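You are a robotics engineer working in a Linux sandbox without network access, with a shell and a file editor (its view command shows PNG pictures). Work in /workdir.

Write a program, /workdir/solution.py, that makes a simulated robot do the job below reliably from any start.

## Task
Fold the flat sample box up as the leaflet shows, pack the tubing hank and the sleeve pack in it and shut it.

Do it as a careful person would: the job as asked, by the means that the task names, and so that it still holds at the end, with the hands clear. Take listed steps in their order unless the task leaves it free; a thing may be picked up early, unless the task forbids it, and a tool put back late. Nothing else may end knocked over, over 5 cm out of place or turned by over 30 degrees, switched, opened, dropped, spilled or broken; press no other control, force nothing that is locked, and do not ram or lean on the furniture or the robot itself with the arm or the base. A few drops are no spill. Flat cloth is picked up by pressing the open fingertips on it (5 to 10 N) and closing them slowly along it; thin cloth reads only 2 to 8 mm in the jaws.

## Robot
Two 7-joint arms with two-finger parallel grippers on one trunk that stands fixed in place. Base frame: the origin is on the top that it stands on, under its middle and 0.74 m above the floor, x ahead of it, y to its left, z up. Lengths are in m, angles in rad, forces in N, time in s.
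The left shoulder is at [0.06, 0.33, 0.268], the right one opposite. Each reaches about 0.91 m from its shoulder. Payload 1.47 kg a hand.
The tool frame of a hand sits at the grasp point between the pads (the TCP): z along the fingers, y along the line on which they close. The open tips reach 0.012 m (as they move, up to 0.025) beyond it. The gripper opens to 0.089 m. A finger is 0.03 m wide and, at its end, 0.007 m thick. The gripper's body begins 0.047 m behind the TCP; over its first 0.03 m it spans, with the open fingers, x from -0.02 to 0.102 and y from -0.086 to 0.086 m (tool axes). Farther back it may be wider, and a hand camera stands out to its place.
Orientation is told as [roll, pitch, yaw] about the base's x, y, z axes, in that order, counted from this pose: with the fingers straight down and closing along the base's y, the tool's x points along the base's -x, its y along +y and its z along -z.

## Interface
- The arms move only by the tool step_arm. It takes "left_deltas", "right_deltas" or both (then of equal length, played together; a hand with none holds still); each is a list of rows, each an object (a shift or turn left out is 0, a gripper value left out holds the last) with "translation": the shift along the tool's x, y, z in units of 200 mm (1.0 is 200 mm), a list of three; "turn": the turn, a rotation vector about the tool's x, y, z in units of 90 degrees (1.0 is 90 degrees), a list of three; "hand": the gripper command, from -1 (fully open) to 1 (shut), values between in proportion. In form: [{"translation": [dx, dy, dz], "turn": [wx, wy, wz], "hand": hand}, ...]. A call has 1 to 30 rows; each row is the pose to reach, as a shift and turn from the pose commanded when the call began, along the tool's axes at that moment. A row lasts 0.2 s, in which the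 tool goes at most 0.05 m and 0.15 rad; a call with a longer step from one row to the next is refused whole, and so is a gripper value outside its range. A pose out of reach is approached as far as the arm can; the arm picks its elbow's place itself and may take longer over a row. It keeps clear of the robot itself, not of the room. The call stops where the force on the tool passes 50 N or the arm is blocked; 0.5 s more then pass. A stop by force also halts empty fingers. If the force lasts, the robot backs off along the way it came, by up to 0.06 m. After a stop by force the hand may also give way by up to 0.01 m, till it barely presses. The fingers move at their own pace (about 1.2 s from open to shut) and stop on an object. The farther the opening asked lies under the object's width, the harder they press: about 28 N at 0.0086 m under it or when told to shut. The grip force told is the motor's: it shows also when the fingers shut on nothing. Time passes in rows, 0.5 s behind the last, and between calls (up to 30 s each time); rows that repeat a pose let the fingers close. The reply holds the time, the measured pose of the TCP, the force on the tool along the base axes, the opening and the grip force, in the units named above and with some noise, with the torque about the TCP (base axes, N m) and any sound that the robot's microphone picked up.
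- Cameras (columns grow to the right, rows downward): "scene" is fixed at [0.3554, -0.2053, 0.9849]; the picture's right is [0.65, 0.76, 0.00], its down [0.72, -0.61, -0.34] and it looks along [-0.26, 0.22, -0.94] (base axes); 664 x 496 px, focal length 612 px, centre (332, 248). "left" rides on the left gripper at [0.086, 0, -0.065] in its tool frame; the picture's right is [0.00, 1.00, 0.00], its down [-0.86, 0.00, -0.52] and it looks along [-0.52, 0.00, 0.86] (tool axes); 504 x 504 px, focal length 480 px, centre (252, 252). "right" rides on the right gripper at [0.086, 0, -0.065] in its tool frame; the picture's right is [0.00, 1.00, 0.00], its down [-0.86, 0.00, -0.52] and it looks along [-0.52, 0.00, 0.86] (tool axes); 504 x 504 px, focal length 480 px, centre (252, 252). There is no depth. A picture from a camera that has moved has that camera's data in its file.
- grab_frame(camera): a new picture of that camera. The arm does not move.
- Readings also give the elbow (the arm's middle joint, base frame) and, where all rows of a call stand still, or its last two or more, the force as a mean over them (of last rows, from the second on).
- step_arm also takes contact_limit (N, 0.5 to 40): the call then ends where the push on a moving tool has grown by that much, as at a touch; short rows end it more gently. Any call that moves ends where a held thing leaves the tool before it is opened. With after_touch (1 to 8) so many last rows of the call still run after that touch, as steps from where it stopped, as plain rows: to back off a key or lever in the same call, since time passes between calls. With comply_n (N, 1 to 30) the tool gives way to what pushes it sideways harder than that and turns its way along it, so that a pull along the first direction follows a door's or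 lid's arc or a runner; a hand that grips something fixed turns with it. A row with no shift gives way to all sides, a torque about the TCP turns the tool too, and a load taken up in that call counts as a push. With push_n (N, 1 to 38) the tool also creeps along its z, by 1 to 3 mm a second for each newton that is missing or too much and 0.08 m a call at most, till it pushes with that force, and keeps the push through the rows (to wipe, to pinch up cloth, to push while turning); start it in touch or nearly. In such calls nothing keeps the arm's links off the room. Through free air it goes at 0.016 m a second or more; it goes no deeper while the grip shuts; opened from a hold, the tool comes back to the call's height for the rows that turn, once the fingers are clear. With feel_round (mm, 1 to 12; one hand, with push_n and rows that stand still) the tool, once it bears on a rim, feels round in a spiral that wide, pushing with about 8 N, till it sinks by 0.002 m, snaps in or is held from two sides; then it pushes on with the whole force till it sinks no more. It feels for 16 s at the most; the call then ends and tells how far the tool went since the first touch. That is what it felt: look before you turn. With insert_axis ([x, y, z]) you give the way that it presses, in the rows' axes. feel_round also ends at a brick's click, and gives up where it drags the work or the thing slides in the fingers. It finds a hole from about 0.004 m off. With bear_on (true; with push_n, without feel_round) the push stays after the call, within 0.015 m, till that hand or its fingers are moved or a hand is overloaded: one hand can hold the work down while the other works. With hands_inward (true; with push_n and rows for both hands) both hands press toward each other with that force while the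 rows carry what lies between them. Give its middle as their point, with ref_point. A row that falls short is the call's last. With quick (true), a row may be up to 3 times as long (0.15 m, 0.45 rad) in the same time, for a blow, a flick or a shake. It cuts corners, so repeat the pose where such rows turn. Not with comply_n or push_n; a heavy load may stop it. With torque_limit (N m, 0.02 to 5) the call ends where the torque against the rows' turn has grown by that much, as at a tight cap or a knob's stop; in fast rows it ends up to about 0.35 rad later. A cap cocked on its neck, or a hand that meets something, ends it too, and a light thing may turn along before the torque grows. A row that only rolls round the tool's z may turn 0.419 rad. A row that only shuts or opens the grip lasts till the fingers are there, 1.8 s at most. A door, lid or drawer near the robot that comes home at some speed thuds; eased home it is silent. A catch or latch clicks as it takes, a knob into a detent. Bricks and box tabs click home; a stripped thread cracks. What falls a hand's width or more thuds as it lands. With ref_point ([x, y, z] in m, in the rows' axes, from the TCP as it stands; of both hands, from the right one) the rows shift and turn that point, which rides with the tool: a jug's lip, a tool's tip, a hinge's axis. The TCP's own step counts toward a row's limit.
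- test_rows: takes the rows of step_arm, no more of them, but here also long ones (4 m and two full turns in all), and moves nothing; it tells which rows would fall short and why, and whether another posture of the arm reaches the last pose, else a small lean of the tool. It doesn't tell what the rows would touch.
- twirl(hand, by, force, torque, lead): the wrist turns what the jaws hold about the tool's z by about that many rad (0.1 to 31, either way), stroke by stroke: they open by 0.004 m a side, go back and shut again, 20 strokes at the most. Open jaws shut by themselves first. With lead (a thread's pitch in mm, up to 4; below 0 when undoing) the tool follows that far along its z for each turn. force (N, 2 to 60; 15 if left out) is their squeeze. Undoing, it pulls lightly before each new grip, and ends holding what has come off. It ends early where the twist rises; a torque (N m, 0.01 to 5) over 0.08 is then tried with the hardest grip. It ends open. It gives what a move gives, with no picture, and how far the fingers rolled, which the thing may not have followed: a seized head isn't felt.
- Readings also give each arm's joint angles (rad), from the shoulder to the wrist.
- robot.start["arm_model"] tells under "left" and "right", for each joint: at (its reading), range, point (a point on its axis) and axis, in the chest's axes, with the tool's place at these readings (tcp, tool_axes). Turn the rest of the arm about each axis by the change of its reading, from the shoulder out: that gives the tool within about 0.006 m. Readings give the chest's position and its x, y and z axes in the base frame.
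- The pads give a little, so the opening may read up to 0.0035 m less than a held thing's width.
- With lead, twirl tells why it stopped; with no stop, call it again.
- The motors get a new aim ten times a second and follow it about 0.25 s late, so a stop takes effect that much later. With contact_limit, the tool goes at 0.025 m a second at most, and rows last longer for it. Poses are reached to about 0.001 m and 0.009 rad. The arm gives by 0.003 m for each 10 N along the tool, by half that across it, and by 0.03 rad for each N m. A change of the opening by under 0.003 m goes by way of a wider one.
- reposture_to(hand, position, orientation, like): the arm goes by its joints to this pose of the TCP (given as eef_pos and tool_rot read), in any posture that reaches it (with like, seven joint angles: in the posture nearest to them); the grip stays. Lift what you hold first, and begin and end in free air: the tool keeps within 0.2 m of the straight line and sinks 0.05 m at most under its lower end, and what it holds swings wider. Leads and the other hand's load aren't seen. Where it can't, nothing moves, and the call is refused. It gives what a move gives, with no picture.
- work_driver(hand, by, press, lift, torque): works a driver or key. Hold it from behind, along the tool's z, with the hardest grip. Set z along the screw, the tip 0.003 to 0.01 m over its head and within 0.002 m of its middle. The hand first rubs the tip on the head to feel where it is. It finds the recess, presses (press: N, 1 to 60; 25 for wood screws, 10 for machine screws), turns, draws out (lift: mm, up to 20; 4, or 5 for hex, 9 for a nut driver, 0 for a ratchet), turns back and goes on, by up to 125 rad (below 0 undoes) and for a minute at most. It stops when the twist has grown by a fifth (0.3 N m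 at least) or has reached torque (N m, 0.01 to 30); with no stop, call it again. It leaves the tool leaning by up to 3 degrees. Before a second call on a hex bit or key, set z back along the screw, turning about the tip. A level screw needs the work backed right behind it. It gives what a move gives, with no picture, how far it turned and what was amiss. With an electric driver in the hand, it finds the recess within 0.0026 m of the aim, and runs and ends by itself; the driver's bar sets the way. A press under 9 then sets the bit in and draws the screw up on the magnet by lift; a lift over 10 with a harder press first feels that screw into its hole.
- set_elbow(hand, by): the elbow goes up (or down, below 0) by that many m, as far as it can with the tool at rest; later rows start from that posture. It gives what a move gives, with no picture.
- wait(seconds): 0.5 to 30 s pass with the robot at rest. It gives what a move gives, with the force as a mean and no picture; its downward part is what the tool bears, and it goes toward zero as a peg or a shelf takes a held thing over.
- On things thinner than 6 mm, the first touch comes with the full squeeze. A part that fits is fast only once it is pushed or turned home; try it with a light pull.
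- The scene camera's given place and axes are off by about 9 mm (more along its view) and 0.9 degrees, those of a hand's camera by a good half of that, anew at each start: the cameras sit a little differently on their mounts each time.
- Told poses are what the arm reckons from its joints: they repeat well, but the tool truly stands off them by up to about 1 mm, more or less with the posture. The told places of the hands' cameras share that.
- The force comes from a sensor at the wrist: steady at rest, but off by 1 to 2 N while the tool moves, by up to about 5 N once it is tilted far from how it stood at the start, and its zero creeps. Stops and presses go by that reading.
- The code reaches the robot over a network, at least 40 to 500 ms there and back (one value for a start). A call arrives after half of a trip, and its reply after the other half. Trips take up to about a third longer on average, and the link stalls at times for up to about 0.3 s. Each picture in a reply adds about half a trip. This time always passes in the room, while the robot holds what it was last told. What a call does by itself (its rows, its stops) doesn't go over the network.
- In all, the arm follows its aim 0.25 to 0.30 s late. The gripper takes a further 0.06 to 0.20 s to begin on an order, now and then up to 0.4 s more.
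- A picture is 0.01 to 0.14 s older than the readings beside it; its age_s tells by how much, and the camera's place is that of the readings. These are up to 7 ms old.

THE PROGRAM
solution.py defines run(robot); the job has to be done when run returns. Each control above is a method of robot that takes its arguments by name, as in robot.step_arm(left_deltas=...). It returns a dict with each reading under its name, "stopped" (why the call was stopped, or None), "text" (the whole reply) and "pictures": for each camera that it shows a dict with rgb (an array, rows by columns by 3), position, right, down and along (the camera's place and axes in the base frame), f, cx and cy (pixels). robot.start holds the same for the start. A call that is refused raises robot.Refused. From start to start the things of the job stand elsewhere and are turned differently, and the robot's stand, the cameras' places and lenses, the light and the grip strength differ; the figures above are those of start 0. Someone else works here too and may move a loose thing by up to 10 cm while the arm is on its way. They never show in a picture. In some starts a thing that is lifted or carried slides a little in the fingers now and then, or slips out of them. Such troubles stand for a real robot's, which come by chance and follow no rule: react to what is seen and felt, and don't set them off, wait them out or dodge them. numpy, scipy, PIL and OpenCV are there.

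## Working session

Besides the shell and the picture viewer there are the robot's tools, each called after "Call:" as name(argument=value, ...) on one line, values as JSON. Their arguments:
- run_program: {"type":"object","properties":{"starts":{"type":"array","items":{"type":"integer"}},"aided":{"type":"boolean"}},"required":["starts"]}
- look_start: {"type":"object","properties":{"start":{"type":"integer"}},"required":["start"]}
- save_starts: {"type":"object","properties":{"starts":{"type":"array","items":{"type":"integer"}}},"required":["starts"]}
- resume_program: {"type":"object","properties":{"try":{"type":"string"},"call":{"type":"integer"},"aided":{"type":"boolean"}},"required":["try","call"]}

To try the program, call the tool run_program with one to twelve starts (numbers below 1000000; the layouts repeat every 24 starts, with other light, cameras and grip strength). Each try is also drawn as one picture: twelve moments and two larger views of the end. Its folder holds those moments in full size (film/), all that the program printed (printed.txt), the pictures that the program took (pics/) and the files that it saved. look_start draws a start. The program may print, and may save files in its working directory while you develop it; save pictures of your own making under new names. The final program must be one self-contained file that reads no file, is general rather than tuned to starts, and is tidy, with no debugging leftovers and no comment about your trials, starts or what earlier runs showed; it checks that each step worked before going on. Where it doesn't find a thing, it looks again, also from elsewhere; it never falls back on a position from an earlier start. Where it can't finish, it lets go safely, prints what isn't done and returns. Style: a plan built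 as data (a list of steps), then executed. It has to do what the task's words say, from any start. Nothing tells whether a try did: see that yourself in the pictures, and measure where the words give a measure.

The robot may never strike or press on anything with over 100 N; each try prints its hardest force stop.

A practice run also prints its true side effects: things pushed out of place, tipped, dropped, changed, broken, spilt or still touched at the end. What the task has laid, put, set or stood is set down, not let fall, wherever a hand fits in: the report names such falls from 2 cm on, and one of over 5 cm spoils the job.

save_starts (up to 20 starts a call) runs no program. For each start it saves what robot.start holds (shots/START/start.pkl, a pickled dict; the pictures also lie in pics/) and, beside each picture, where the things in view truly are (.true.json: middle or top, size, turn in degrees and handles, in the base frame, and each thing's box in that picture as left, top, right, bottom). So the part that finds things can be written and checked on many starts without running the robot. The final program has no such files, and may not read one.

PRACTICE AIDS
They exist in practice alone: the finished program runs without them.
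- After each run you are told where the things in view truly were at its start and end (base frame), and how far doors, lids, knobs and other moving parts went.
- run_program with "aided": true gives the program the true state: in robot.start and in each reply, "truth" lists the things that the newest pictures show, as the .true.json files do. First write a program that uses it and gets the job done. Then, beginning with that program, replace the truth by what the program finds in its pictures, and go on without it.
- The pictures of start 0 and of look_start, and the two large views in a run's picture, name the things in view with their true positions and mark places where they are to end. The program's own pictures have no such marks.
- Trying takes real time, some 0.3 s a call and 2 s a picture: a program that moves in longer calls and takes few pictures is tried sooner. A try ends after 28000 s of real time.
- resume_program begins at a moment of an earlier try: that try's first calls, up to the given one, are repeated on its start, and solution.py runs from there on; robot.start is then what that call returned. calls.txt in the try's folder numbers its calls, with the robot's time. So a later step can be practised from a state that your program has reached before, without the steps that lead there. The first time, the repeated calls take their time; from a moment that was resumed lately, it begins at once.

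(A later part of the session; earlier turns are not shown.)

```bash
cd /workdir; cat dev/steps.py dev/stub.py dev/dbg.py dev/y1.py dev/fake.py; cat dev/sum.sh
```

```text
# ---------------------------------------------------------------- the plan

ON_FLOOR_LEFT = Hold('right', -26, 20, attitude(205, 30, 205), 0)
ON_FLOOR_RIGHT = Hold('left', 26, 20, attitude(-25, 30, -25), 180)
ON_FLOOR_BACK = Hold('left', 5, 26, attitude(60, 32, 60), -90)
ON_FLOOR_FRONT = Hold('right', 34, -8, attitude(-90, 20, -90), 90)
ON_LID_RIGHT = Hold('right', 26, 172, attitude(0, 28, 0), 180)
ON_LID_LEFT = Hold('left', -26, 172, attitude(180, 28, 180), 0)
ON_LID_FRONT = Hold('right', 39, 130, attitude(0, 28, -90), 90)
ON_SIDE_TOP = Hold('right', 92.7, -30, attitude(0, 28, 0), 180, z=29)

PLAN = [
    Step('find the blank, the hank and the pack', Job.survey),
    Step('raise the right side', Job.fold, (Crease('right side', 'left', 0, 81.5, 39, 20, -15), ON_FLOOR_LEFT, 164),
         SIDES_PLACE, {'right side': 87}),
    Step('raise the left side', Job.fold, (Crease('left side', 'right', 180, 81.5, 39, -20, 15), ON_FLOOR_RIGHT, 164),
         SIDES_PLACE, {'left side': 87}),
    Step('fold the right ears in', Job.fold_ears, (1, ON_FLOOR_LEFT), SIDES_PLACE, {'right front ear': 90, 'right back ear': 90}),
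    Step('fold the left ears in', Job.fold_ears, (-1, ON_FLOOR_RIGHT), SIDES_PLACE, {'left front ear': 90, 'left back ear': 90}),
    Step('raise the front wall', Job.raise_front_wall,
         (Crease('wall top', 'right', -90, 103.2, 43.3, 0, 15), Crease('front wall', 'right', -90, 64, 40.7, 0, 15), ON_FLOOR_BACK),
         FRONT_PLACE, {'front wall': 41, 'wall top': 52}),
    Step('roll the inner wall in', Job.roll_in, (ON_FLOOR_BACK,), FRONT_PLACE, {'front wall': 89, 'wall top': 84, 'inner wall': 95}),
    Step('fold the left wing', Job.fold, (Crease('left wing', 'left', 180, 77, 30, -172, -15), ON_LID_RIGHT, 166),
         LID_PLACE, {'left wing': 89}),
    Step('fold the flap', Job.fold, (Crease('flap', 'left', 90, 221, 30.5, -39, -15), ON_LID_FRONT, 131), LID_PLACE, {'flap': 66}),
    Step('fold the right wing', Job.fold, (Crease('right wing', 'right', 0, 77, 30, 172, 15), ON_LID_LEFT, 166),
         LID_PLACE, {'right wing': 89}),
    Step('raise the back wall', Job.raise_back_wall, (ON_FLOOR_FRONT,), LID_PLACE, {'back wall': 38}),
    Step('pack the tubing hank', Job.pack, (HANK, -25, 2, (-90, -50, -130, 90)), LID_PLACE),
    Step('pack the sleeve pack', Job.pack, (PACK, 44, 2, (90, -90)), LID_PLACE),
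    Step('shut the lid', Job.shut_lid, (ON_SIDE_TOP,), LID_PLACE, {'back wall': 89, 'lid': 92, 'flap': 88}),
]


def run(robot):
    job = Job(robot)
    for index, step in enumerate(PLAN):
        if index < D.first: continue  # DEV
        D.step = index  # DEV
        try:
            job.carry_out(step)
        except (Failed, robot.Refused) as why:
            print(f'Stopped, as {why}. Not done: ' + '; '.join(rest.name for rest in PLAN[index:]) + '.')
            log('NOTE STOPPED', step.name, why)  # DEV
            return
    print('The box is folded, packed and shut.')


class Eyes:
    """DEV stub: the truth."""
    def __init__(self, robot, arms): self.robot, self.arms = robot, arms
    def view(self, hand): return shoot(self.robot, self.arms, hand)
    def calibrate(self, views): return D.box
    def follow(self, views, box, angles, expect):
        log(f'#{D.n} SEE', true_state(box)); return D.box, {k: D.angles.get(k, 0) for k in angles}
    def confirms(self, view, box, angles): return D.box.near(box, 5)
    def find(self, views, thing):
        for v in views[::-1]:
            for t in v['truth']:
                if t['name'] == thing.name: return Frame(1000 * t['centre'][0], 1000 * t['centre'][1], t['yaw'])
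    def hold(self, hand, thing):
        t = [t for t in self.view(hand)['truth'] if t['name'] == thing.name]; m = self.arms.measured(hand)
        if not t: return np.full(3, 99.)
        p = (1000 * np.array(t[0]['centre']) - m.tip) @ m.axes; log('NOTE hold', p, t[0]['tilt'], round(self.arms.gap(hand), 1)); return 6 * p


# ---- DEV
import pickle, traceback
np.set_printoptions(precision=1, suppress=True)
LOG = open('log.txt', 'w')
def log(*a):
    print(*a, file=LOG, flush=True)
    if a[0] == 'ACT': keep()
SHORT = {'right side': 'RS', 'left side': 'LS', 'right front ear': 'RFE', 'left front ear': 'LFE', 'right back ear': 'RBE', 'left back ear': 'LBE',
         'front wall': 'FW', 'wall top': 'WT', 'inner wall': 'IW', 'back wall': 'BW', 'lid': 'LID', 'flap': 'FLAP', 'right wing': 'RW', 'left wing': 'LW'}
STATE = open('state.txt', 'w'); VIEWS = open('views.txt', 'w')
class D: n = 0; job = None; first = 0; step = 0; box = None; tilt = 0; angles = {}; things = {}; pics = 0
def DBG(arms, hands, q=False):
    f = D.job.box or Frame(); r = arms.reply
    s = f"#{D.n} {r['time']:.0f}s"
    for h in hands:
        m = arms.measured(h)
        s += f" | {h[0]} {f.to_local(m.tip)} e{(m.tip - arms.aim[h].tip) @ f.axes} F{arms.force(h) @ f.axes} g{arms.gap(h):.1f}"
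        if abs(r[h + "_joint angles"][0]) > 2.4 or r[h + "_joint angles"][5] < 0: s += ' q' + str(np.round(np.degrees(r[h + '_joint angles'])).astype(int))
    extra = [l[:230] for l in r['text'].split('\n') if not l.startswith(('left_', 'right_', 'chest', 'time', 'stops so', 'left joints', 'right joints'))]
    log(s.replace('  ', ' ').replace('  ', ' ').replace('[ ', '['), *extra)
def tup(f): return f and (float(f.x), float(f.y), float(f.yaw))
def keep():
    j = D.job
    print(repr((D.n, D.step, tup(j.box), {k: float(v) for k, v in j.angles.items()}, {t.name: tup(f) for t, f in j.things.items()}, [t.name for t in j.packed],
                {h: np.array(v).tolist() for h, v in getattr(j.eyes, 'mounts', {}).items()})), file=STATE, flush=True)
def note_truth(truth):
    for t in truth:
        n = t['name'].replace('flat sample box ', '').replace('lid flap', 'flap').replace('lid wing', 'wing')
        if n in SHORT: D.angles[n] = t['now']
        if n == 'flat sample box': D.box = Frame(1000 * t['centre'][0], 1000 * t['centre'][1], t['yaw']); D.tilt = t['tilt']
        if n in ('tubing hank', 'sleeve pack'): D.things[n] = (*[round(1000 * v) for v in t['centre']], t['yaw'], t['tilt'])
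def true_state(box):
    if D.box is None: return ''
    return ' '.join(f'{SHORT[k]}={v:.0f}' for k, v in sorted(D.angles.items()) if abs(v) > 1) + f' box={box.to_local([D.box.x, D.box.y, 0])[:2]} {wrap(D.box.yaw - box.yaw):.1f} t{D.tilt}'
def shoot(robot, arms, hand): return robot.grab_frame(camera=hand)
class Counting:
    def __init__(self, robot): self._r = robot; self.start = robot.start; self.Refused = robot.Refused
    def __getattr__(self, name):
        def call(**k):
            D.n += 1; r = getattr(self._r, name)(**k)
            if name == 'grab_frame':
                note_truth(r.get('truth', [])); a = D.job.arms; j = D.job; D.pics += 1
                print(repr(dict(n=D.n, pic=D.pics, hand=k['camera'], step=D.step, by=[f.name for f in traceback.extract_stack()][-6:-1], box=tup(D.box), tilt=D.tilt, angles=D.angles, things=D.things,
                                belief=(tup(j.box), {k: round(float(v), 1) for k, v in j.angles.items()}),
                                hands={h: (a.measured(h).tip.round(2).tolist(), a.measured(h).axes.round(5).tolist(), round(a.gap(h), 1)) for h in HANDS})), file=VIEWS, flush=True)
            return r
        return call
_run, _Job = run, Job
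RESUME = None
def run(robot):
    global Job
    note_truth(robot.start.get('truth', []))
    robot = Counting(robot)
    if RESUME:
        D.n, D.first, box, angles, things, packed, mounts = RESUME; robot.start = robot.wait(seconds=0.5); by = {t.name: t for t in THINGS}
        job = _Job(robot); job.box = Frame(*box); job.angles = angles; job.things = {by[k]: Frame(*v) for k, v in things.items()}; job.packed = {by[k] for k in packed}
        if mounts: job.eyes.mounts = {h: np.array(v) for h, v in mounts.items()}
        init = _Job.__init__; _Job.__init__ = lambda self, r: (self.__dict__.update(job.__dict__), setattr(D, 'job', self), None)[-1]
    try: _run(robot)
    except Exception as e: log('NOTE CRASH', repr(e)[:100], [(f.name, f.lineno) for f in traceback.extract_tb(e.__traceback__)][1:][-4:])
MODELS = {'left': {'point': [[0.06, 0.33, 0.0], [0.06, 0.33, 0.0], [0.0168, 0.3661, 0.2876], [0.0567, 0.3335, 0.2977], [0.3275, 0.1122, 0.2663], [0.3275, 0.1122, 0.2663], [0.3863, 0.064, 0.1693]], 'axis': [[0.0, 0.0, -1.0], [0.6409, 0.7676, 0.0], [0.1476, -0.1232, -0.9814], [0.6327, 0.7744, -0.0021], [-0.7366, 0.6027, 0.307], [0.6331, 0.774, -0.0004], [-0.0002, 0.0007, 1.0]], 'at': [0.69569, -0.19338, -0.01082, 2.07624, -0.00175, 1.25821, -2.45585]}, 'right': {'point': [[0.06, -0.33, 0.0], [0.06, -0.33, 0.0], [0.0391, -0.2806, 0.2881], [0.0887, -0.2966, 0.2944], [0.4092, -0.4172, 0.2166], [0.4092, -0.4172, 0.2166], [0.4795, -0.4465, 0.1196]], 'axis': [[0.0, 0.0, 1.0], [0.9209, 0.3897, 0.0], [-0.0713, 0.1684, 0.9831], [0.3194, 0.9376, -0.1375], [0.8338, -0.347, -0.4293], [0.384, 0.9233, -0.0006], [0.0009, -0.001, -1.0]], 'at': [-1.17042, -0.18396, 0.8505, 2.14117, 0.15219, 1.12574, 2.74924]}}
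VAR = {94: 'base', 64: 'push', 74: 'lean', 75: 'open', 103: 'slow', 109: 'light'}
def _run(robot):
    j = Job(robot); a = j.arms; j.box = D.box; v = VAR[round(j.box.yaw)]; log('NOTE', v)
    j.travel(AT_BOX); gap = 26 if v == 'open' else 0; j.set_gaps(dict.fromkeys(HANDS, gap)); bad = []; got = []
    goals = [Frame(248, 0, 90), Frame(190, -55, 80), Frame(240, -10, 100), Frame(200, -60, 95)]
    for k in range(20):
        paths, end = plan_drag(j.box, goals[k % 4]); b0 = j.box
        if v == 'lean': paths = {h: [Way(w.tip + 15.5 * sin(8) * UP - 15 * w.axes[:, 0] * [1, 1, 0] * -1, w.axes @ turn('y', -8)) for w in p] for h, p in paths.items()}
        if v == 'open': paths = {h: [w.shifted(-shortening(gap) * UP) for w in p] for h, p in paths.items()}
        if v == 'slow': paths = {h: Arms.between(p[0], [replace(w, step=np.linalg.norm(p[1].tip - p[0].tip) / 1.8) for w in p]) for h, p in paths.items()}
        a.go({h: [p[0].shifted(60 * UP), p[0].shifted(4 * UP, step=20, wait=2)] for h, p in paths.items()})
        for h in HANDS: a.tare(h)
        try:
            if v == 'push':
                a.go({h: [p[0].shifted(0 * UP, step=2, wait=1)] for h, p in paths.items()})
                a.go({h: [p[0]] * 6 + p for h, p in paths.items()}, push_n=6)
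            else:
                a.go({h: [p[0].shifted(-UP, step=2, wait=1)] for h, p in paths.items()})
                a.press(dict.fromkeys(HANDS, (4 if v == 'light' else 7) * UP))
                a.go({h: [w.shifted(a.aim[h].tip - p[0].tip) for w in p] for h, p in paths.items()})
        except Failed as e: bad.append((k, str(e)[25:52]))
        a.aim = {h: replace(a.measured(h), axes=a.aim[h].axes) if v == 'push' else a.aim[h] for h in HANDS}
        a.go({h: [Way(a.measured(h).tip + UP, a.aim[h].axes, step=4), Way(a.measured(h).tip + 90 * UP, a.aim[h].axes)] for h in HANDS})
        robot.grab_frame(camera='left'); j.box = D.box
        got.append(round(100 - 100 * math.hypot(j.box.x - end.x, j.box.y - end.y) / math.hypot(b0.x - end.x, b0.y - end.y)))
    log('RESULT', v, bad, got)
"""dry run: leeway of every waypoint"""
import os, sys; os.chdir('/workdir/tmp')
exec(open('/workdir/tmp/p3.py').read().split('\n')[2])
src=open('/workdir/tmp/dry.py').read(); exec(src)
import time
class Rob:
    class Refused(Exception): pass
    start={}
REC=[]
def init(self, robot):
    self.aim={h:Way(np.array([390.,s*150,310]),attitude(0)) for h,s in zip(HANDS,(1,-1))}; self.order=dict.fromkeys(HANDS); self.sounds=''; self.g=dict.fromkeys(HANDS,88.7); self.carry=None
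def rec(self,h):
    w=self.aim[h]; g=self.order[h] or 0; p,r=hand_balls(w,g); o=OTHER[h]; p2,r2=hand_balls(self.aim[o],self.order[o] or 0)
    hh=(np.linalg.norm(p[:,None]-p2,axis=2)-r[:,None]-r2).min()
    q=LEAF.to_local(p); leaf=np.where(abs(q[:,0])<210+r,np.where(q[:,2]<265+r,(-96.5-q[:,1]+q[:,2]*.577)*.866-r,999),999).min()
    REC.append((D.act,h,leeway(h,w,g),hh,leaf,w.tip.round()))
def go(self,paths,holding=False,**o):
    P={h:Arms.between(self.aim[h],w) for h,w in paths.items()}; n=max(map(len,P.values())); D.t+=n*.2+.7*(1+n//30)
    for k in range(n):
        for h in P:
            w=P[h][min(k,len(P[h])-1)]; self.aim[h]=w
            if w.gap is not None: self.order[h]=w.gap
        if k%3==0 or k==n-1:
            for h in P: rec(self,h)
    self.sounds+='click'; return True
def swing(self,h,w): self.aim[h]=w; rec(self,h); D.t+=2
Arms.__init__=init; Arms.go=go; Arms.swing=swing; Arms.press=lambda s,w:None; Arms.tare=lambda s,h:None; Arms.force=lambda s,h:np.array([0,0,9.])
Arms.measured=lambda s,h:s.aim[h]; Arms.gap=lambda s,h:(s.order[h] or 0)+(7 if s.order[h] in (14,32,62,0) else 0); Arms.holds=lambda s,h:s.order[h] in (14,32,62)
def log(*a):
    if a[0]=='ACT': D.act=' '.join(a[1:]).strip()
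    elif a[0].startswith('NOTE'): print('   ',*[str(x).replace('Grip','') for x in a[1:]])
class Eyes:
    def __init__(s,*a): pass
    def view(s,h): D.pics+=1
    def calibrate(s,v): return Frame(*LAY[:3])
    def follow(s,v,box,angles,expect): return box,{**angles,**expect}
    def confirms(s,*a): return True
    def find(s,v,t): return D.job.things.get(t) or (Frame(*LAY[3:5]) if t is HANK else Frame(*LAY[5:]))
    def hold(s,*a): return np.zeros(2)
for i in map(int,sys.argv[1:]):
    LAY=L[i]; LEAF={17:Frame(514,70,-84),18:Frame(509,149,-85)}.get(i,Frame(5000,0,-90)); REC.clear(); D.t=0; D.pics=0; t0=time.time(); print('LAYOUT',i); _run(Rob())
    for act in dict.fromkeys(r[0] for r in REC):
        R=[r for r in REC if r[0]==act]; a=min(R,key=lambda r:r[2]); b=min(r[3] for r in R); c=min(r[4] for r in R)
        if len(sys.argv)==2 or a[2]<8 or b<0 or c<25: print(f'  {act:28} leeway {a[2]:.0f} {a[1]} {a[5]} hands {b:.0f} leaflet {min(c,999):.0f}')
    print('  sim',round(D.t),'pics',D.pics,'cpu',round(time.time()-t0))
#!/bin/bash
# sum.sh [run] : one line of events per start
python3 - "$@" <<'P'
import sys,glob,re,os
n=sys.argv[1] if len(sys.argv)>1 else sorted(os.listdir('/workdir/runs'))[-1][:3]
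for d in sorted(glob.glob(f'/workdir/runs/{n}_*')):
    last={}; L=open(d+'/log.txt').read().split('\n'); out=[]; no=''
    for l in L:
        m=re.match(r'#(\d+)',l); no=m.group(0) if m else no
        if l.startswith('ACT'): out.append('|'+''.join(w[:2] for w in re.split('[ _]',l[4:]))[:8]+no)
        elif ' SEE ' in l:
            kv=dict(re.findall(r'([A-Z]+)=(-?\d+)',l)); ch={k:v for k,v in kv.items() if abs(int(v)-int(last.get(k,0)))>2}; last.update(ch)
            b=re.search(r'box=\[ *(\S+) +(\S+?) *\] (\S+) t(\S+)',l); off=b and max(abs(float(x)) for x in b.groups())>1.6
            out.append(''.join(f'{k}{v}' for k,v in ch.items())+(f'({float(b[1]):.0f},{float(b[2]):.0f},{float(b[3]):.0f}'+(f',t{b[4]})' if float(b[4]) else ')') if off else ''))
        elif re.search('thud|crack|out of reach|passed its|blocked|NOTE (?!carry|hold|refused)',l): out.append(no+' '+re.search('(heard|out of reach|passed its|blocked|NOTE).{0,100}|$',l)[0])
    print(d[-11:],' '.join(o for o in out if o),'| refused',sum('NOTE refused' in l for l in L),'END',re.findall(r'#\d+ (\d+s)','\n'.join(L))[-1:],open(d+'/printed.txt').read()[-40:].strip())
P
date
```

```bash
cd /workdir; nproc; free -g
```

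```text
2
               total        used        free      shared  buff/cache   available
Mem:               3           0           3           0           0           3
Swap:              0           0           0
```

```bash
cd /workdir; bash dev/sum.sh 074 | cut -c1-1300; grep -n "passed its" -B3 runs/074_start*/log.txt | cut -c1-260 | head -40
```

```text
074_start10 |su |puasslpa#22 #33 NOTE put_aside the arms found no way there |puasslpa#38 #49 NOTE put_aside the arms found no way there |puasslpa#54 #65 NOTE put_aside the arms found no way there |puasslpa#70 #81 NOTE put_aside the arms found no way there |puasslpa#86 #97 NOTE put_aside the arms found no way there |puasslpa#102 #113 NOTE put_aside the arms found no way there |puasslpa#118 #129 NOTE put_aside the arms found no way there |puasslpa#134 #145 NOTE put_aside the arms found no way there |puasslpa#150 #161 NOTE put_aside the arms found no way there |puasslpa#166 #177 NOTE put_aside the arms found no way there |puasslpa#182 #193 NOTE put_aside the arms found no way there |puasslpa#198 #209 NOTE put_aside the arms found no way there |puasslpa#214 #225 NOTE put_aside the arms found no way there |puasslpa#230 #241 NOTE put_aside the arms found no way there #246 NOTE STOPPED raise the right side the box could not be brought to where the hands can work on it | refused 56 END ['294s'] nk; pack the sleeve pack; shut the lid.
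074_start12 |su |puasslpa#22 |mobo#45 (-6,5,1) |mobo#62 #75 passed its limit at 50 N (the readings are from after the stop); the commanded pose is now the measured one #75 NOTE move_box a move fell short: stopped in row 7 (right hand): the force on the tool passed its limit a (-39,41,2) |mobo#81 (-5,4,0) |forisi#98 #109 passed its limit at 50 N (the readings are from after the stop); the commanded pose is now the measured one #109 NOTE fold a move fell short: stopped in row 9 (left hand): the force on the tool passed its limit at 50  |forisi#115 RBE-33RFE-33RS86 |folesi#141 LBE-31LFE-31LS86 |foea#167 RBE90RFE90(2,0,0) |foea#186 LBE90LFE89 |mobo#205 |rafrwawa#220 FW41IW3WT51 |roin#249 FW89IW93LS89RS89WT86 |mobo#275 |folewi#290 LW87 |fofl#315 FLAP67 |foriwi#339 RW85 |rabawa#364 #378 passed its limit at 50 N (the readings are from after the stop); the commanded pose is now the measured one #378 NOTE raise_back_wall a move fell short: stopped in row 4 (left hand): the force on the tool passed its l BW7FLAP64 |rabawa#384 BW37FLAP67 |patuha#405 |paslpa#430 |shli#455 #466 passed its limit at 50 N (the readings are from after the stop); the commanded pose is now the measured one #466 NOTE shut_lid a move fell short: stopped in row 18 (left hand): the force on the tool passed its limit a 
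074_start17 |su |puasslpa#22 |mobo#45 (-5,2,-4) |mobo#61 (-6,0,-5) |mobo#77 (-8,2,-5) |mobo#93 (-20,14,-16) |mobo#110 (-6,2,-9) |mobo#127 (-1,3,-5) |mobo#143 |forisi#159 RBE-33RFE-33RS86 |folesi#185 LBE-32LFE-32LS86 |foea#211 RBE89RFE89 |foea#230 LBE90LFE90 |mobo#249 |rafrwawa#264 FW40IW3WT49 |roin#294 FW89IW95WT84 |mobo#319 |folewi#334 LW88 |fofl#359 FLAP66RS90 |foriwi#384 RW84 |rabawa#408 BW9FLAP29LID-10(1,-2,-1) |rabawa#429 |rabawa#451 |rabawa#472 #494 NOTE STOPPED raise the back wall four attempts did not do it | refused 0 END ['977s'] nk; pack the sleeve pack; shut the lid.
074_start18 |su |puasslpa#22 |mobo#45 (4,-1,4) |mobo#60 (1,0,4) |mobo#75 (5,-1,3) |mobo#90 #100 passed its limit at 50 N (the readings are from after the stop); the commanded pose is now the measured one #100 NOTE move_box a move fell short: stopped in row 27 (left hand): the force on the tool passed its limit a (44,19,40) |mobo#106 #115 passed its limit at 50 N (the readings are from after the stop); the commanded pose is now the measured one #115 NOTE move_box a move fell short: stopped in row 30 (left hand): the force on the tool passed its limit a (17,15,15) |mobo#121 (3,1,3) |forisi#137 RBE-34RFE-34RS87 |folesi#163 LBE-34LFE-34LS87 |foea#189 RBE89RFE89 |foea#208 LBE89LFE90 |mobo#227 |rafrwawa#242 FW41IW4WT50 |roin#270 FW89IW96WT82 |mobo#296 (-2,1,0) |folewi#311 LW87 |fofl#337 FLAP67RS90 |foriwi#362 RW84 |rabawa#387 #401 passed its limit at 50 N (the readings are from after the stop); the commanded pose is now the measured one #401 NOTE raise_back_wall a move fell short: stopped in row 4 (left hand): the force on the tool passed its l FLAP64 |rabawa#407 BW37FLAP67 |patuha#428 |paslpa#453 |shli#478 #489 passed its limit at 55 N (the readings are from after the stop); the commanded pose is now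 the measured one #489 NOTE shut_lid a move fell short: stopped in row 18 (left hand):
/074_start5 |su |puasslpa#22 |mobo#45 (-3,9,2) |mobo#61 (-0,2,1) |forisi#77 RBE-34RFE-34RS87 |folesi#102 LBE-31LFE-31LS87 |foea#128 RBE90RFE90 |foea#147 LBE89LFE90 |mobo#166 (0,2,0) |rafrwawa#181 FW41WT52 |roin#209 FW89IW97WT82 |mobo#236 |folewi#251 LW87 |fofl#277 FLAP67RS90 |foriwi#302 RW84 |rabawa#328 BW8FLAP31LID-9(1,-3,0) |rabawa#349 |rabawa#370 |rabawa#391 FLAP28 #412 NOTE STOPPED raise the back wall four attempts did not do it | refused 0 END ['926s'] nk; pack the sleeve pack; shut the lid.
/074_start7 |su |puasslpa#22 |mobo#45 #58 passed its limit at 50 N (the readings are from after the stop); the commanded pose is now the measured one #58 NOTE move_box a move fell short: stopped in row 12 (right hand): the force on the tool passed its limit  (-31,62,-6) |mobo#64 #77 passed its limit at 50 N (the readings are from after the stop); the commanded pose is now the measured one #77 NOTE move_box a move fell short: stopped in row 10 (right hand): the force on the tool passed its limit  (-21,42,-5) |mobo#83 (-4,4,-2) |forisi#99 RBE-33RFE-33RS86 |folesi#125 LBE-32LFE-32LS86 |foea#151 RBE89RFE89 |foea#170 LBE89LFE90 |mobo#189 |rafrwawa#204 FW40IW5WT50 |roin#235 FW89IW95WT84 |mobo#260 |folewi#275 LW87 |fofl#301 FLAP65RS89 |foriwi#326 RW85 |rabawa#351 #365 passed its limit at 50 N (the readings are from after the stop); the commanded pose is now the measured one #365 NOTE raise_back_wall a move fell short: stopped in row 4 (right hand): the force on the tool passed its  BW6FLAP47(0,-6,-1) |rabawa#371 #385 passed its limit at 50 N (the readings are from after the stop); the commanded pose is now the measured one #385 NOTE raise_back_wall a move fell short: stopped in row 4 (left hand): the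 force on the tool passed its l FLAP57 |rabawa#391 FLAP27(-1,-4,-1) |mobo#413 |rabawa#42
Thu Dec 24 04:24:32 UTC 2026
runs/074_start12/log.txt-62-#72 109s | l [100.8 34.5 2.5] e[-1.7 -1.4 2.8] F[-1.3 -1. 4.9] g0.0
runs/074_start12/log.txt-63-#73 110s | l [100.8 34.5 2.4] e[-1.4 -1.1 2.9] F[1.2 1.3 9.3] g0.0
runs/074_start12/log.txt-64-#74 112s | l [100.8 34.6 2.5] e[-1.6 -1.3 2.8] F[-1.2 -0.8 4.8] g0.0
runs/074_start12/log.txt:65:#75 114s | l [61.4 79.9 2.7] e[-41. 44. 3.] F[0.4 0.4 1.5] g0.0 | r [-138.7 36.8 2.9] e[-36.7 35.3 2. ] F[-1.1 0.2 3.2] g0.0 stopped in row 7 (right hand): the force on the tool passed its limit at 50 N (the readings are from after 
runs/074_start12/log.txt:66:NOTE move_box a move fell short: stopped in row 7 (right hand): the force on the tool passed its limit at 50 N (the readings are from after the stop); the commanded
--
runs/074_start12/log.txt-95-#106 164s | r [-25.3 19. 9.9] e[2.3 -4.8 10.1] F[-5.6 0.9 28. ] g0.0
runs/074_start12/log.txt-96-#107 165s | r [-25.2 18.8 9.8] e[2.4 -6.1 11.7] F[-7.3 -0.3 33.3] g0.0
runs/074_start12/log.txt-97-#108 168s | l [143.5 20. 3.1] e[-0.7 0. 0.6] F[-0.1 -0.2 -0.1] g0.0
runs/074_start12/log.txt:98:#109 170s | l [139.5 20. -0.4] e[-0.7 0. 3.6] F[0.4 -0. 1.5] g0.0 stopped in row 9 (left hand): the force on the tool passed its limit at 50 N (the readings are from after the stop); the commanded pose is now the measured one
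runs/074_start12/log.txt:99:NOTE fold a move fell short: stopped in row 9 (left hand): the force on the tool passed its limit at 50 N (the readings are from after the stop); the commanded 
--
runs/074_start12/log.txt-353-#375 723s | l [39.4 214.1 52.1] e[0.4 1.7 0.2] F[-0.9 4.7 1.3] g3.2
runs/074_start12/log.txt-354-#376 725s | l [39. 214.9 52.6] e[0. -0.3 -0. ] F[0. 0.3 0. ] g36.0
runs/074_start12/log.txt-355-#377 729s | l [54.1 241.8 93.5] e[0.1 0.3 0.2] F[0.1 0.2 0. ] g0.0
runs/074_start12/log.txt:356:#378 731s | l [56.9 240.4 26.5] e[2.9 137.3 -100.4] F[-0.1 1.7 3.2] g0.0 stopped in row 4 (left hand): the force on the tool passed its limit at 50 N (the readings are from after the stop); the commanded pose is now the measured on
runs/074_start12/log.txt:357:NOTE raise_back_wall a move fell short: stopped in row 4 (left hand): the force on the tool passed its limit at 50 N (the readings are from after the stop); the commanded 
--
runs/074_start12/log.txt-434-#463 888s | r [92.5 -29.4 35. ] e[4.4 3.5 8.9] F[3.7 0.7 19.2] g0.0
runs/074_start12/log.txt-435-#464 890s | r [92.4 -29.3 34.9] e[4.9 4.3 11.3] F[3. 1.1 24.2] g0.0
runs/074_start12/log.txt-436-#465 896s | l [9.2 -21.3 115. ] e[-0.8 -0.4 -0.1] F[0.2 1.5 0.5] g76.5
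runs/074_start12/log.txt:437:#466 900s | l [8.6 -36.5 79.7] e[-1.4 -12.7 29.6] F[-0.4 0.3 -0.4] g88.8 stopped in row 18 (left hand): the force on the tool passed its limit at 50 N (the readings are from after the stop); the commanded pose is now the measured o
runs/074_start12/log.txt:438:NOTE shut_lid a move fell short: stopped in row 18 (left hand): the force on the tool passed its limit at 50 N (the readings are from after the stop); the commanded
--
runs/074_start18/log.txt-85-#97 161s | l [100.9 -34.5 2.9] e[-0.1 0.5 0.9] F[0.4 -1.1 3.6] g0.0 | r [-55.3 194.5 2.6] e[-0.3 -0.5 0.6] F[-0.2 0.9 2.1] g0.0
runs/074_start18/log.txt-86-#98 162s | l [101. -34.5 2.8] e[-0.6 2.2 2.3] F[-0.6 0.5 4.9] g0.0 | r [-55.1 194.5 2.6] e[-1. -2.1 2.6] F[-1.8 -0.5 4. ] g0.0
runs/074_start18/log.txt-87-#99 163s | r [-55.2 194.5 2.5] e[-0.8 -2.2 3.2] F[0.9 0.7 7.9] g0.0
runs/074_start18/log.txt:88:#100 169s | l [138.1 28.3 2.9] e[4.7 15.5 2.4] F[-0.5 1. 1.9] g0.0 | r [-118. 143.9 3. ] e[-11.6 -15.9 3.7] F[-0.5 0.1 1.6] g0.0 stopped in row 27 (left hand): the force on the tool passed its limit at 50 N (the readings are from af
runs/074_start18/log.txt:89:NOTE move_box a move fell short: stopped in row 27 (left hand): the force on the tool passed its limit at 50 N (the readings are from after the stop); the commanded
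--
runs/074_start18/log.txt-100-#112 188s | l [100.1 -0.4 7.1] e[-0.9 -0.4 0.1] F[0. 0.2 0.1] g0.0 | r [-101.3 82.3 6.8] e[-0.3 -0.7 -0.2] F[0.1 -0. -0.2] g0.0
runs/074_start18/log.txt-101-#113 190s | l [99.8 -0.2 2.8] e[-1.2 -0.2 0.8] F[0.1 -0.7 2. ] g0.0 | r [-100.9 82.3 2.7] e[0.1 -0.7 0.7] F[0.5 1.4 3.7] g0.0
runs/074_start18/log.txt-102-#114 191s | l [99.7 -0.3 2.7] e[-2.5 0.8 2.6] F[-0.5 0.8 4.9] g0.0 | r [-100.8 82.3 2.6] e[-0.3 -2.5 2.3] F[-0.7 0.3 7.4] g0.0
runs/074_start18/log.txt:103:#115 198s | l [106.5 8.3 3. ] e[3.9 7.9 2.9] F[0.3 0. 0.6] g0.0 | r [-102.3 75.6 2.9] e[-0.1 -8.8 2.6] F[-0.6 -0.1 1.5] g0.0 stopped in row 30 (left hand): the force on the tool passed its limit at 50 N (the readings are from after
runs/074_start18/log.txt:104:NOTE move_box a move fell short: stopped in row 30 (left hand): the force on the tool passed its limit at 50 N (the readings are from after the stop); the commanded
--
runs/074_start18/log.txt-374-#398 783s | l [38.6 213.2 51.8] e[-0.4 0.9 0. ] F[-0.8 1.8 0.6] g3.2
runs/074_start18/log.txt-375-#399 784s | l [38.3 215.3 52.5] e[-0.7 0.1 -0.1] F[-0.3 0.2 0.2] g36.0
runs/074_start18/log.txt-376-#400 788s | l [53.7 242. 93.4] e[-0.3 0.5 0.1] F[0.1 0. -0. ] g0.0
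runs/074_start18/log.txt:377:#401 790s | l [53.7 240.3 27.1] e[-0.3 137.2 -99.8] F[-0.1 0.5 0.2] g0.0 stopped in row 4 (left hand): the force on the tool passed its limit at 50 N (the readings are from after the stop); the commanded pose is now the measured on
```

```bash
cd /workdir; grep -n "def \|flap" dev/x20.py | head -40; grep -n "def raise_back_wall" -A28 dev/fold.py | cut -c1-220; sed -n 345,372p runs/074_start12/log.txt | cut -c1-200
```

```text
1:# variant: (flap, right wing, mode)
4:def truth(j, *cams):
10:def frame(t): return Frame(1000 * t['centre'][0], 1000 * t['centre'][1], t['yaw'])
11:def run(robot):
15:def run1(robot):
45:    j.fold_flap(FLA); see(j, 'left')
49:    j.travel('right', j.at([20, -8, 0], A(-90, 20, -90), gap=0)); j.travel('left', j.on_flap(0, 60, gap=36))
60:    def stand(R, p, force):
64:    def brace(x, y): stand(A(-90, 15, -90), np.array([x, y - 15.5 * cos(15), 44.5 - 15.5 * sin(15)]), 18 * UP - 2 * heading(90))
65:    def push(lid, **o): return j.behind_lid(88, lid, 20 + lid / 9, 30, X, **o)
282:    def raise_back_wall(self, lid):
283-        self.hold_down('right', (20, -8), attitude(-90, 20, -90), 90, 0, 22)
284-        self.go('left', self.on_flap(0, 60, 4, gap=36), self.on_flap(0, 9, 4, step=15))
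285-        self.go('left', self.on_flap(0, gap=0, step=1, wait=4))
286-        self.go('left', *[self.on_flap(a, pull=min(2.5, a / 4), step=10) for a in range(2, 43, 4)])
287-        see(self, 'right')  # DEV
288-        self.go('left', *[self.on_flap(a, step=15) for a in range(40, 15, -4)])
289-        self.go('left', self.on_flap(16, 9, 3, gap=36, step=1, wait=3))
290-        start = self.behind_lid(7, 0, gap=0).shifted(self.box.axes @ [0, 8, 0])
291-        self.go('left', self.on_flap(16, 55, 3, step=15), start.shifted(85 * UP))
292-        see(self, 'right')  # DEV
293-        self.go('left', start, *[self.behind_lid(a, 0, step=12) for a in range(10, 91, 5)], *[self.behind_lid(90, a, step=8) for a in range(6, lid + 1, 5)])
294-        see(self, 'right')  # DEV
295-        self.go('left', *[self.behind_lid(a, 0, step=20) for a in range(90, 24, -10)])
296-
297-    def astride(self, back, lid, along, lean, x=10, gap=76, **options):
298-        """Open jaws across the lid: the rear fingertip bears on its outside that far from its crease."""
299-        axes, angles = attitude(180, lean, 90), {'back wall': back, 'lid': lid}
300-        if back + lid + lean < 90:
301-            rear = on_panel('lid', angles, [x, 222, 0]) + (118 - along) * axes[:, 2]
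302-        else:
303-            rear = on_panel('lid', angles, [x, 103 + along, 0])
304-        return self.at(rear - gap / 2 * axes[:, 1] + shortening(gap) * axes[:, 2], axes, gap=gap, **options)
305-
306-    def carry(self, sources, goals, grips, floor=0, clear=14, allowed=lambda way: True):
307-        hand, grip, lean, source, goal = plan_carry(sources, goals, grips, clear, allowed)
308-        log('NOTE carry', hand, grip, lean, source.yaw, goal.yaw)  # DEV
309-        self.travel(hand, grip.way(source, lean, gap=grip.opening), 120)
310-        self.go(hand, grip.way(source, lean, 40), grip.way(source, lean, step=10, wait=1))
#366 703s | l [39. 224.7 139.6] e[0. 0. 0.] F[-0.2 0.2 0.1] g36.8
#367 705s | r [34. -7.9 139.9] e[0. 0. 0.] F[0.1 0.6 0.2] g0.0
#369 706s | r [34.2 -7.8 53.7] e[0.2 0.2 0.4] F[-0.2 0.5 -0.1] g0.0
#370 709s | r [34.3 -7.1 12.8] e[0.3 0.9 0.5] F[-0.3 0.5 -0.3] g0.0
#371 711s | r [34.2 -7.6 8. ] e[0.2 0.4 2.7] F[-2.4 -2.9 10.9] g0.0
#372 713s | r [34.1 -7.6 7.9] e[3.1 4.4 8. ] F[0.4 -0.5 22.6] g0.0
#373 714s | l [39.6 224.6 9.1] e[0.6 0.1 0.1] F[0.1 0.4 0.4] g36.8
#374 717s | l [39.5 221.8 9.6] e[0.5 1.3 0.6] F[2. 3. 0.4] g3.2
#375 723s | l [39.4 214.1 52.1] e[0.4 1.7 0.2] F[-0.9 4.7 1.3] g3.2
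#376 725s | l [39. 214.9 52.6] e[0. -0.3 -0. ] F[0. 0.3 0. ] g36.0
#377 729s | l [54.1 241.8 93.5] e[0.1 0.3 0.2] F[0.1 0.2 0. ] g0.0
#378 731s | l [56.9 240.4 26.5] e[2.9 137.3 -100.4] F[-0.1 1.7 3.2] g0.0 stopped in row 4 (left hand): the force on the tool passed its limit at 50 N (the readings are from after the stop); the comman
NOTE raise_back_wall a move fell short: stopped in row 4 (left hand): the force on the tool passed its limit at 50 N (the readings are from after the stop); the commanded 
#379 733s | l [56.6 241.4 139.5] e[-0.3 1. -0.5] F[0.2 0.3 -0.2] g0.0 | r [34.6 -7.4 139.1] e[0.4 0.7 -0.9] F[-0.1 -0.1 -0.4] g0.0
#380 734s | r [65.5 -66.1 266.6] e[0. 0. 0.] F[0.3 -0.3 -0.1] g0.0
#381 736s | l [65.3 186.3 266.3] e[0. 0. 0.] F[-0.1 0.2 -0.2] g0.0
#382 738s | l [65. 186.4 265.6] e[-0.3 0.1 -0.7] F[0.1 0.3 -0.2] g88.8 | r [65.2 -67. 265.7] e[-0.3 -0.9 -0.9] F[0.4 -0.6 0. ] g88.8
#384 SEE BW=7 FLAP=64 FW=89 IW=94 LBE=89 LFE=90 LS=89 LW=87 LID=-2 RBE=89 RFE=90 RS=90 RW=85 WT=85 box=[ 0. -1.] 0.0 t0
ACT raise_back_wall 
#385 741s | l [65. 187.4 265.6] e[-0.3 0.1 -0.7] F[0.2 0.3 -0.3] g36.0 | r [65.2 -66. 265.6] e[-0.3 -0.9 -1. ] F[0.5 -0.6 0.1] g0.0
#386 743s | l [38.9 224.7 140.2] e[0. 0. 0.] F[-0. 0.3 0.1] g36.0
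#387 745s | r [33.5 -7.9 139.7] e[0. 0. 0.] F[0.2 -0. -0.2] g0.0
#389 746s | r [34.8 -7.9 53.2] e[0.8 0.1 -0.1] F[-0. -0.2 0.2] g0.0
#390 749s | r [35.2 -7.5 13. ] e[1.2 0.5 0.7] F[0.2 0.1 0.1] g0.0
#391 751s | r [34.9 -7.6 7.8] e[0.9 0.4 2.5] F[-2. -2.9 10.4] g0.0
#392 753s | r [34.9 -7.5 7.7] e[3.9 4.5 8. ] F[0.4 -0.3 22.3] g0.0
#393 755s | l [39.1 224.2 8.1] e[0.1 -0.3 -0.9] F[-0. 0.6 0.1] g36.0
#394 757s | l [39.5 221.6 8.7] e[0.5 1.1 -0.3] F[0.8 3.8 0.3] g2.9
```

```bash
cd /workdir; sed -n 1,45p runs/074_start10/log.txt | cut -c1-260 | tail -26
```

```text
NOTE refused right it found no way there; nothing moved
NOTE refused right it found no way there; nothing moved
#29 39s | r [-181.9 -200.3 295.9] e[-0. -0.1 -0.1] F[0. 0. 0.] g80.0
NOTE refused right it found no way there; nothing moved
#31 41s | r [-193.4 -237.1 326.2] e[-0. 0. 0.2] F[0.2 0.1 0. ] g80.0
NOTE refused right it found no way there; nothing moved
#33 42s | r [-204.8 -273.6 355.6] e[0. 0.4 -0.4] F[-0.1 -0.1 0.2] g80.0
NOTE put_aside the arms found no way there
#34 45s | l [221.8 -69.1 266.1] e[0. 0. 0.] F[0.1 0.1 -0.1] g88.8
#35 47s | r [-29.8 -103.6 265.1] e[0. 0. 0.] F[0.2 -0.4 -0.1] g80.0
#36 48s | r [-29.9 -103.8 265.2] e[-0.1 -0.2 0.1] F[0.1 -0. 0.1] g88.8
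#38 SEE  box=[0. 0.] 0.0 t0
ACT put_aside sleeve pack
#39 52s | l [373.4 -86.9 265.9] e[0. 0. 0.] F[0. 0. -0.1] g88.8
#40 54s | r [-170.4 -163.2 265.5] e[0. 0. 0.] F[0.3 -0.1 0.2] g88.8
NOTE carry right Grip(x=0, y=0, cam=180, width=40, opening=80, askew=-24) -30 81 270 17
#42 56s | r [-170.1 -163.2 266.4] e[0.3 0. 0.9] F[0.1 0. 0.1] g80.0
NOTE refused right it found no way there; nothing moved
NOTE refused right it found no way there; nothing moved
#45 58s | r [-181.5 -199.8 295.9] e[0.4 0.4 0.4] F[0.1 0.1 -0.1] g80.0
NOTE refused right it found no way there; nothing moved
#47 59s | r [-192.8 -236.4 326. ] e[0.5 0.7 0.5] F[0.1 0.2 -0.1] g80.0
NOTE refused right it found no way there; nothing moved
#49 61s | r [-204.5 -273.9 356. ] e[0.3 0.2 0.5] F[-0.1 -0. 0.1] g80.0
NOTE put_aside the arms found no way there
#50 63s | l [221.7 -69.3 265.6] e[0. 0. 0.] F[-0. 0.1 0.1] g88.8
```

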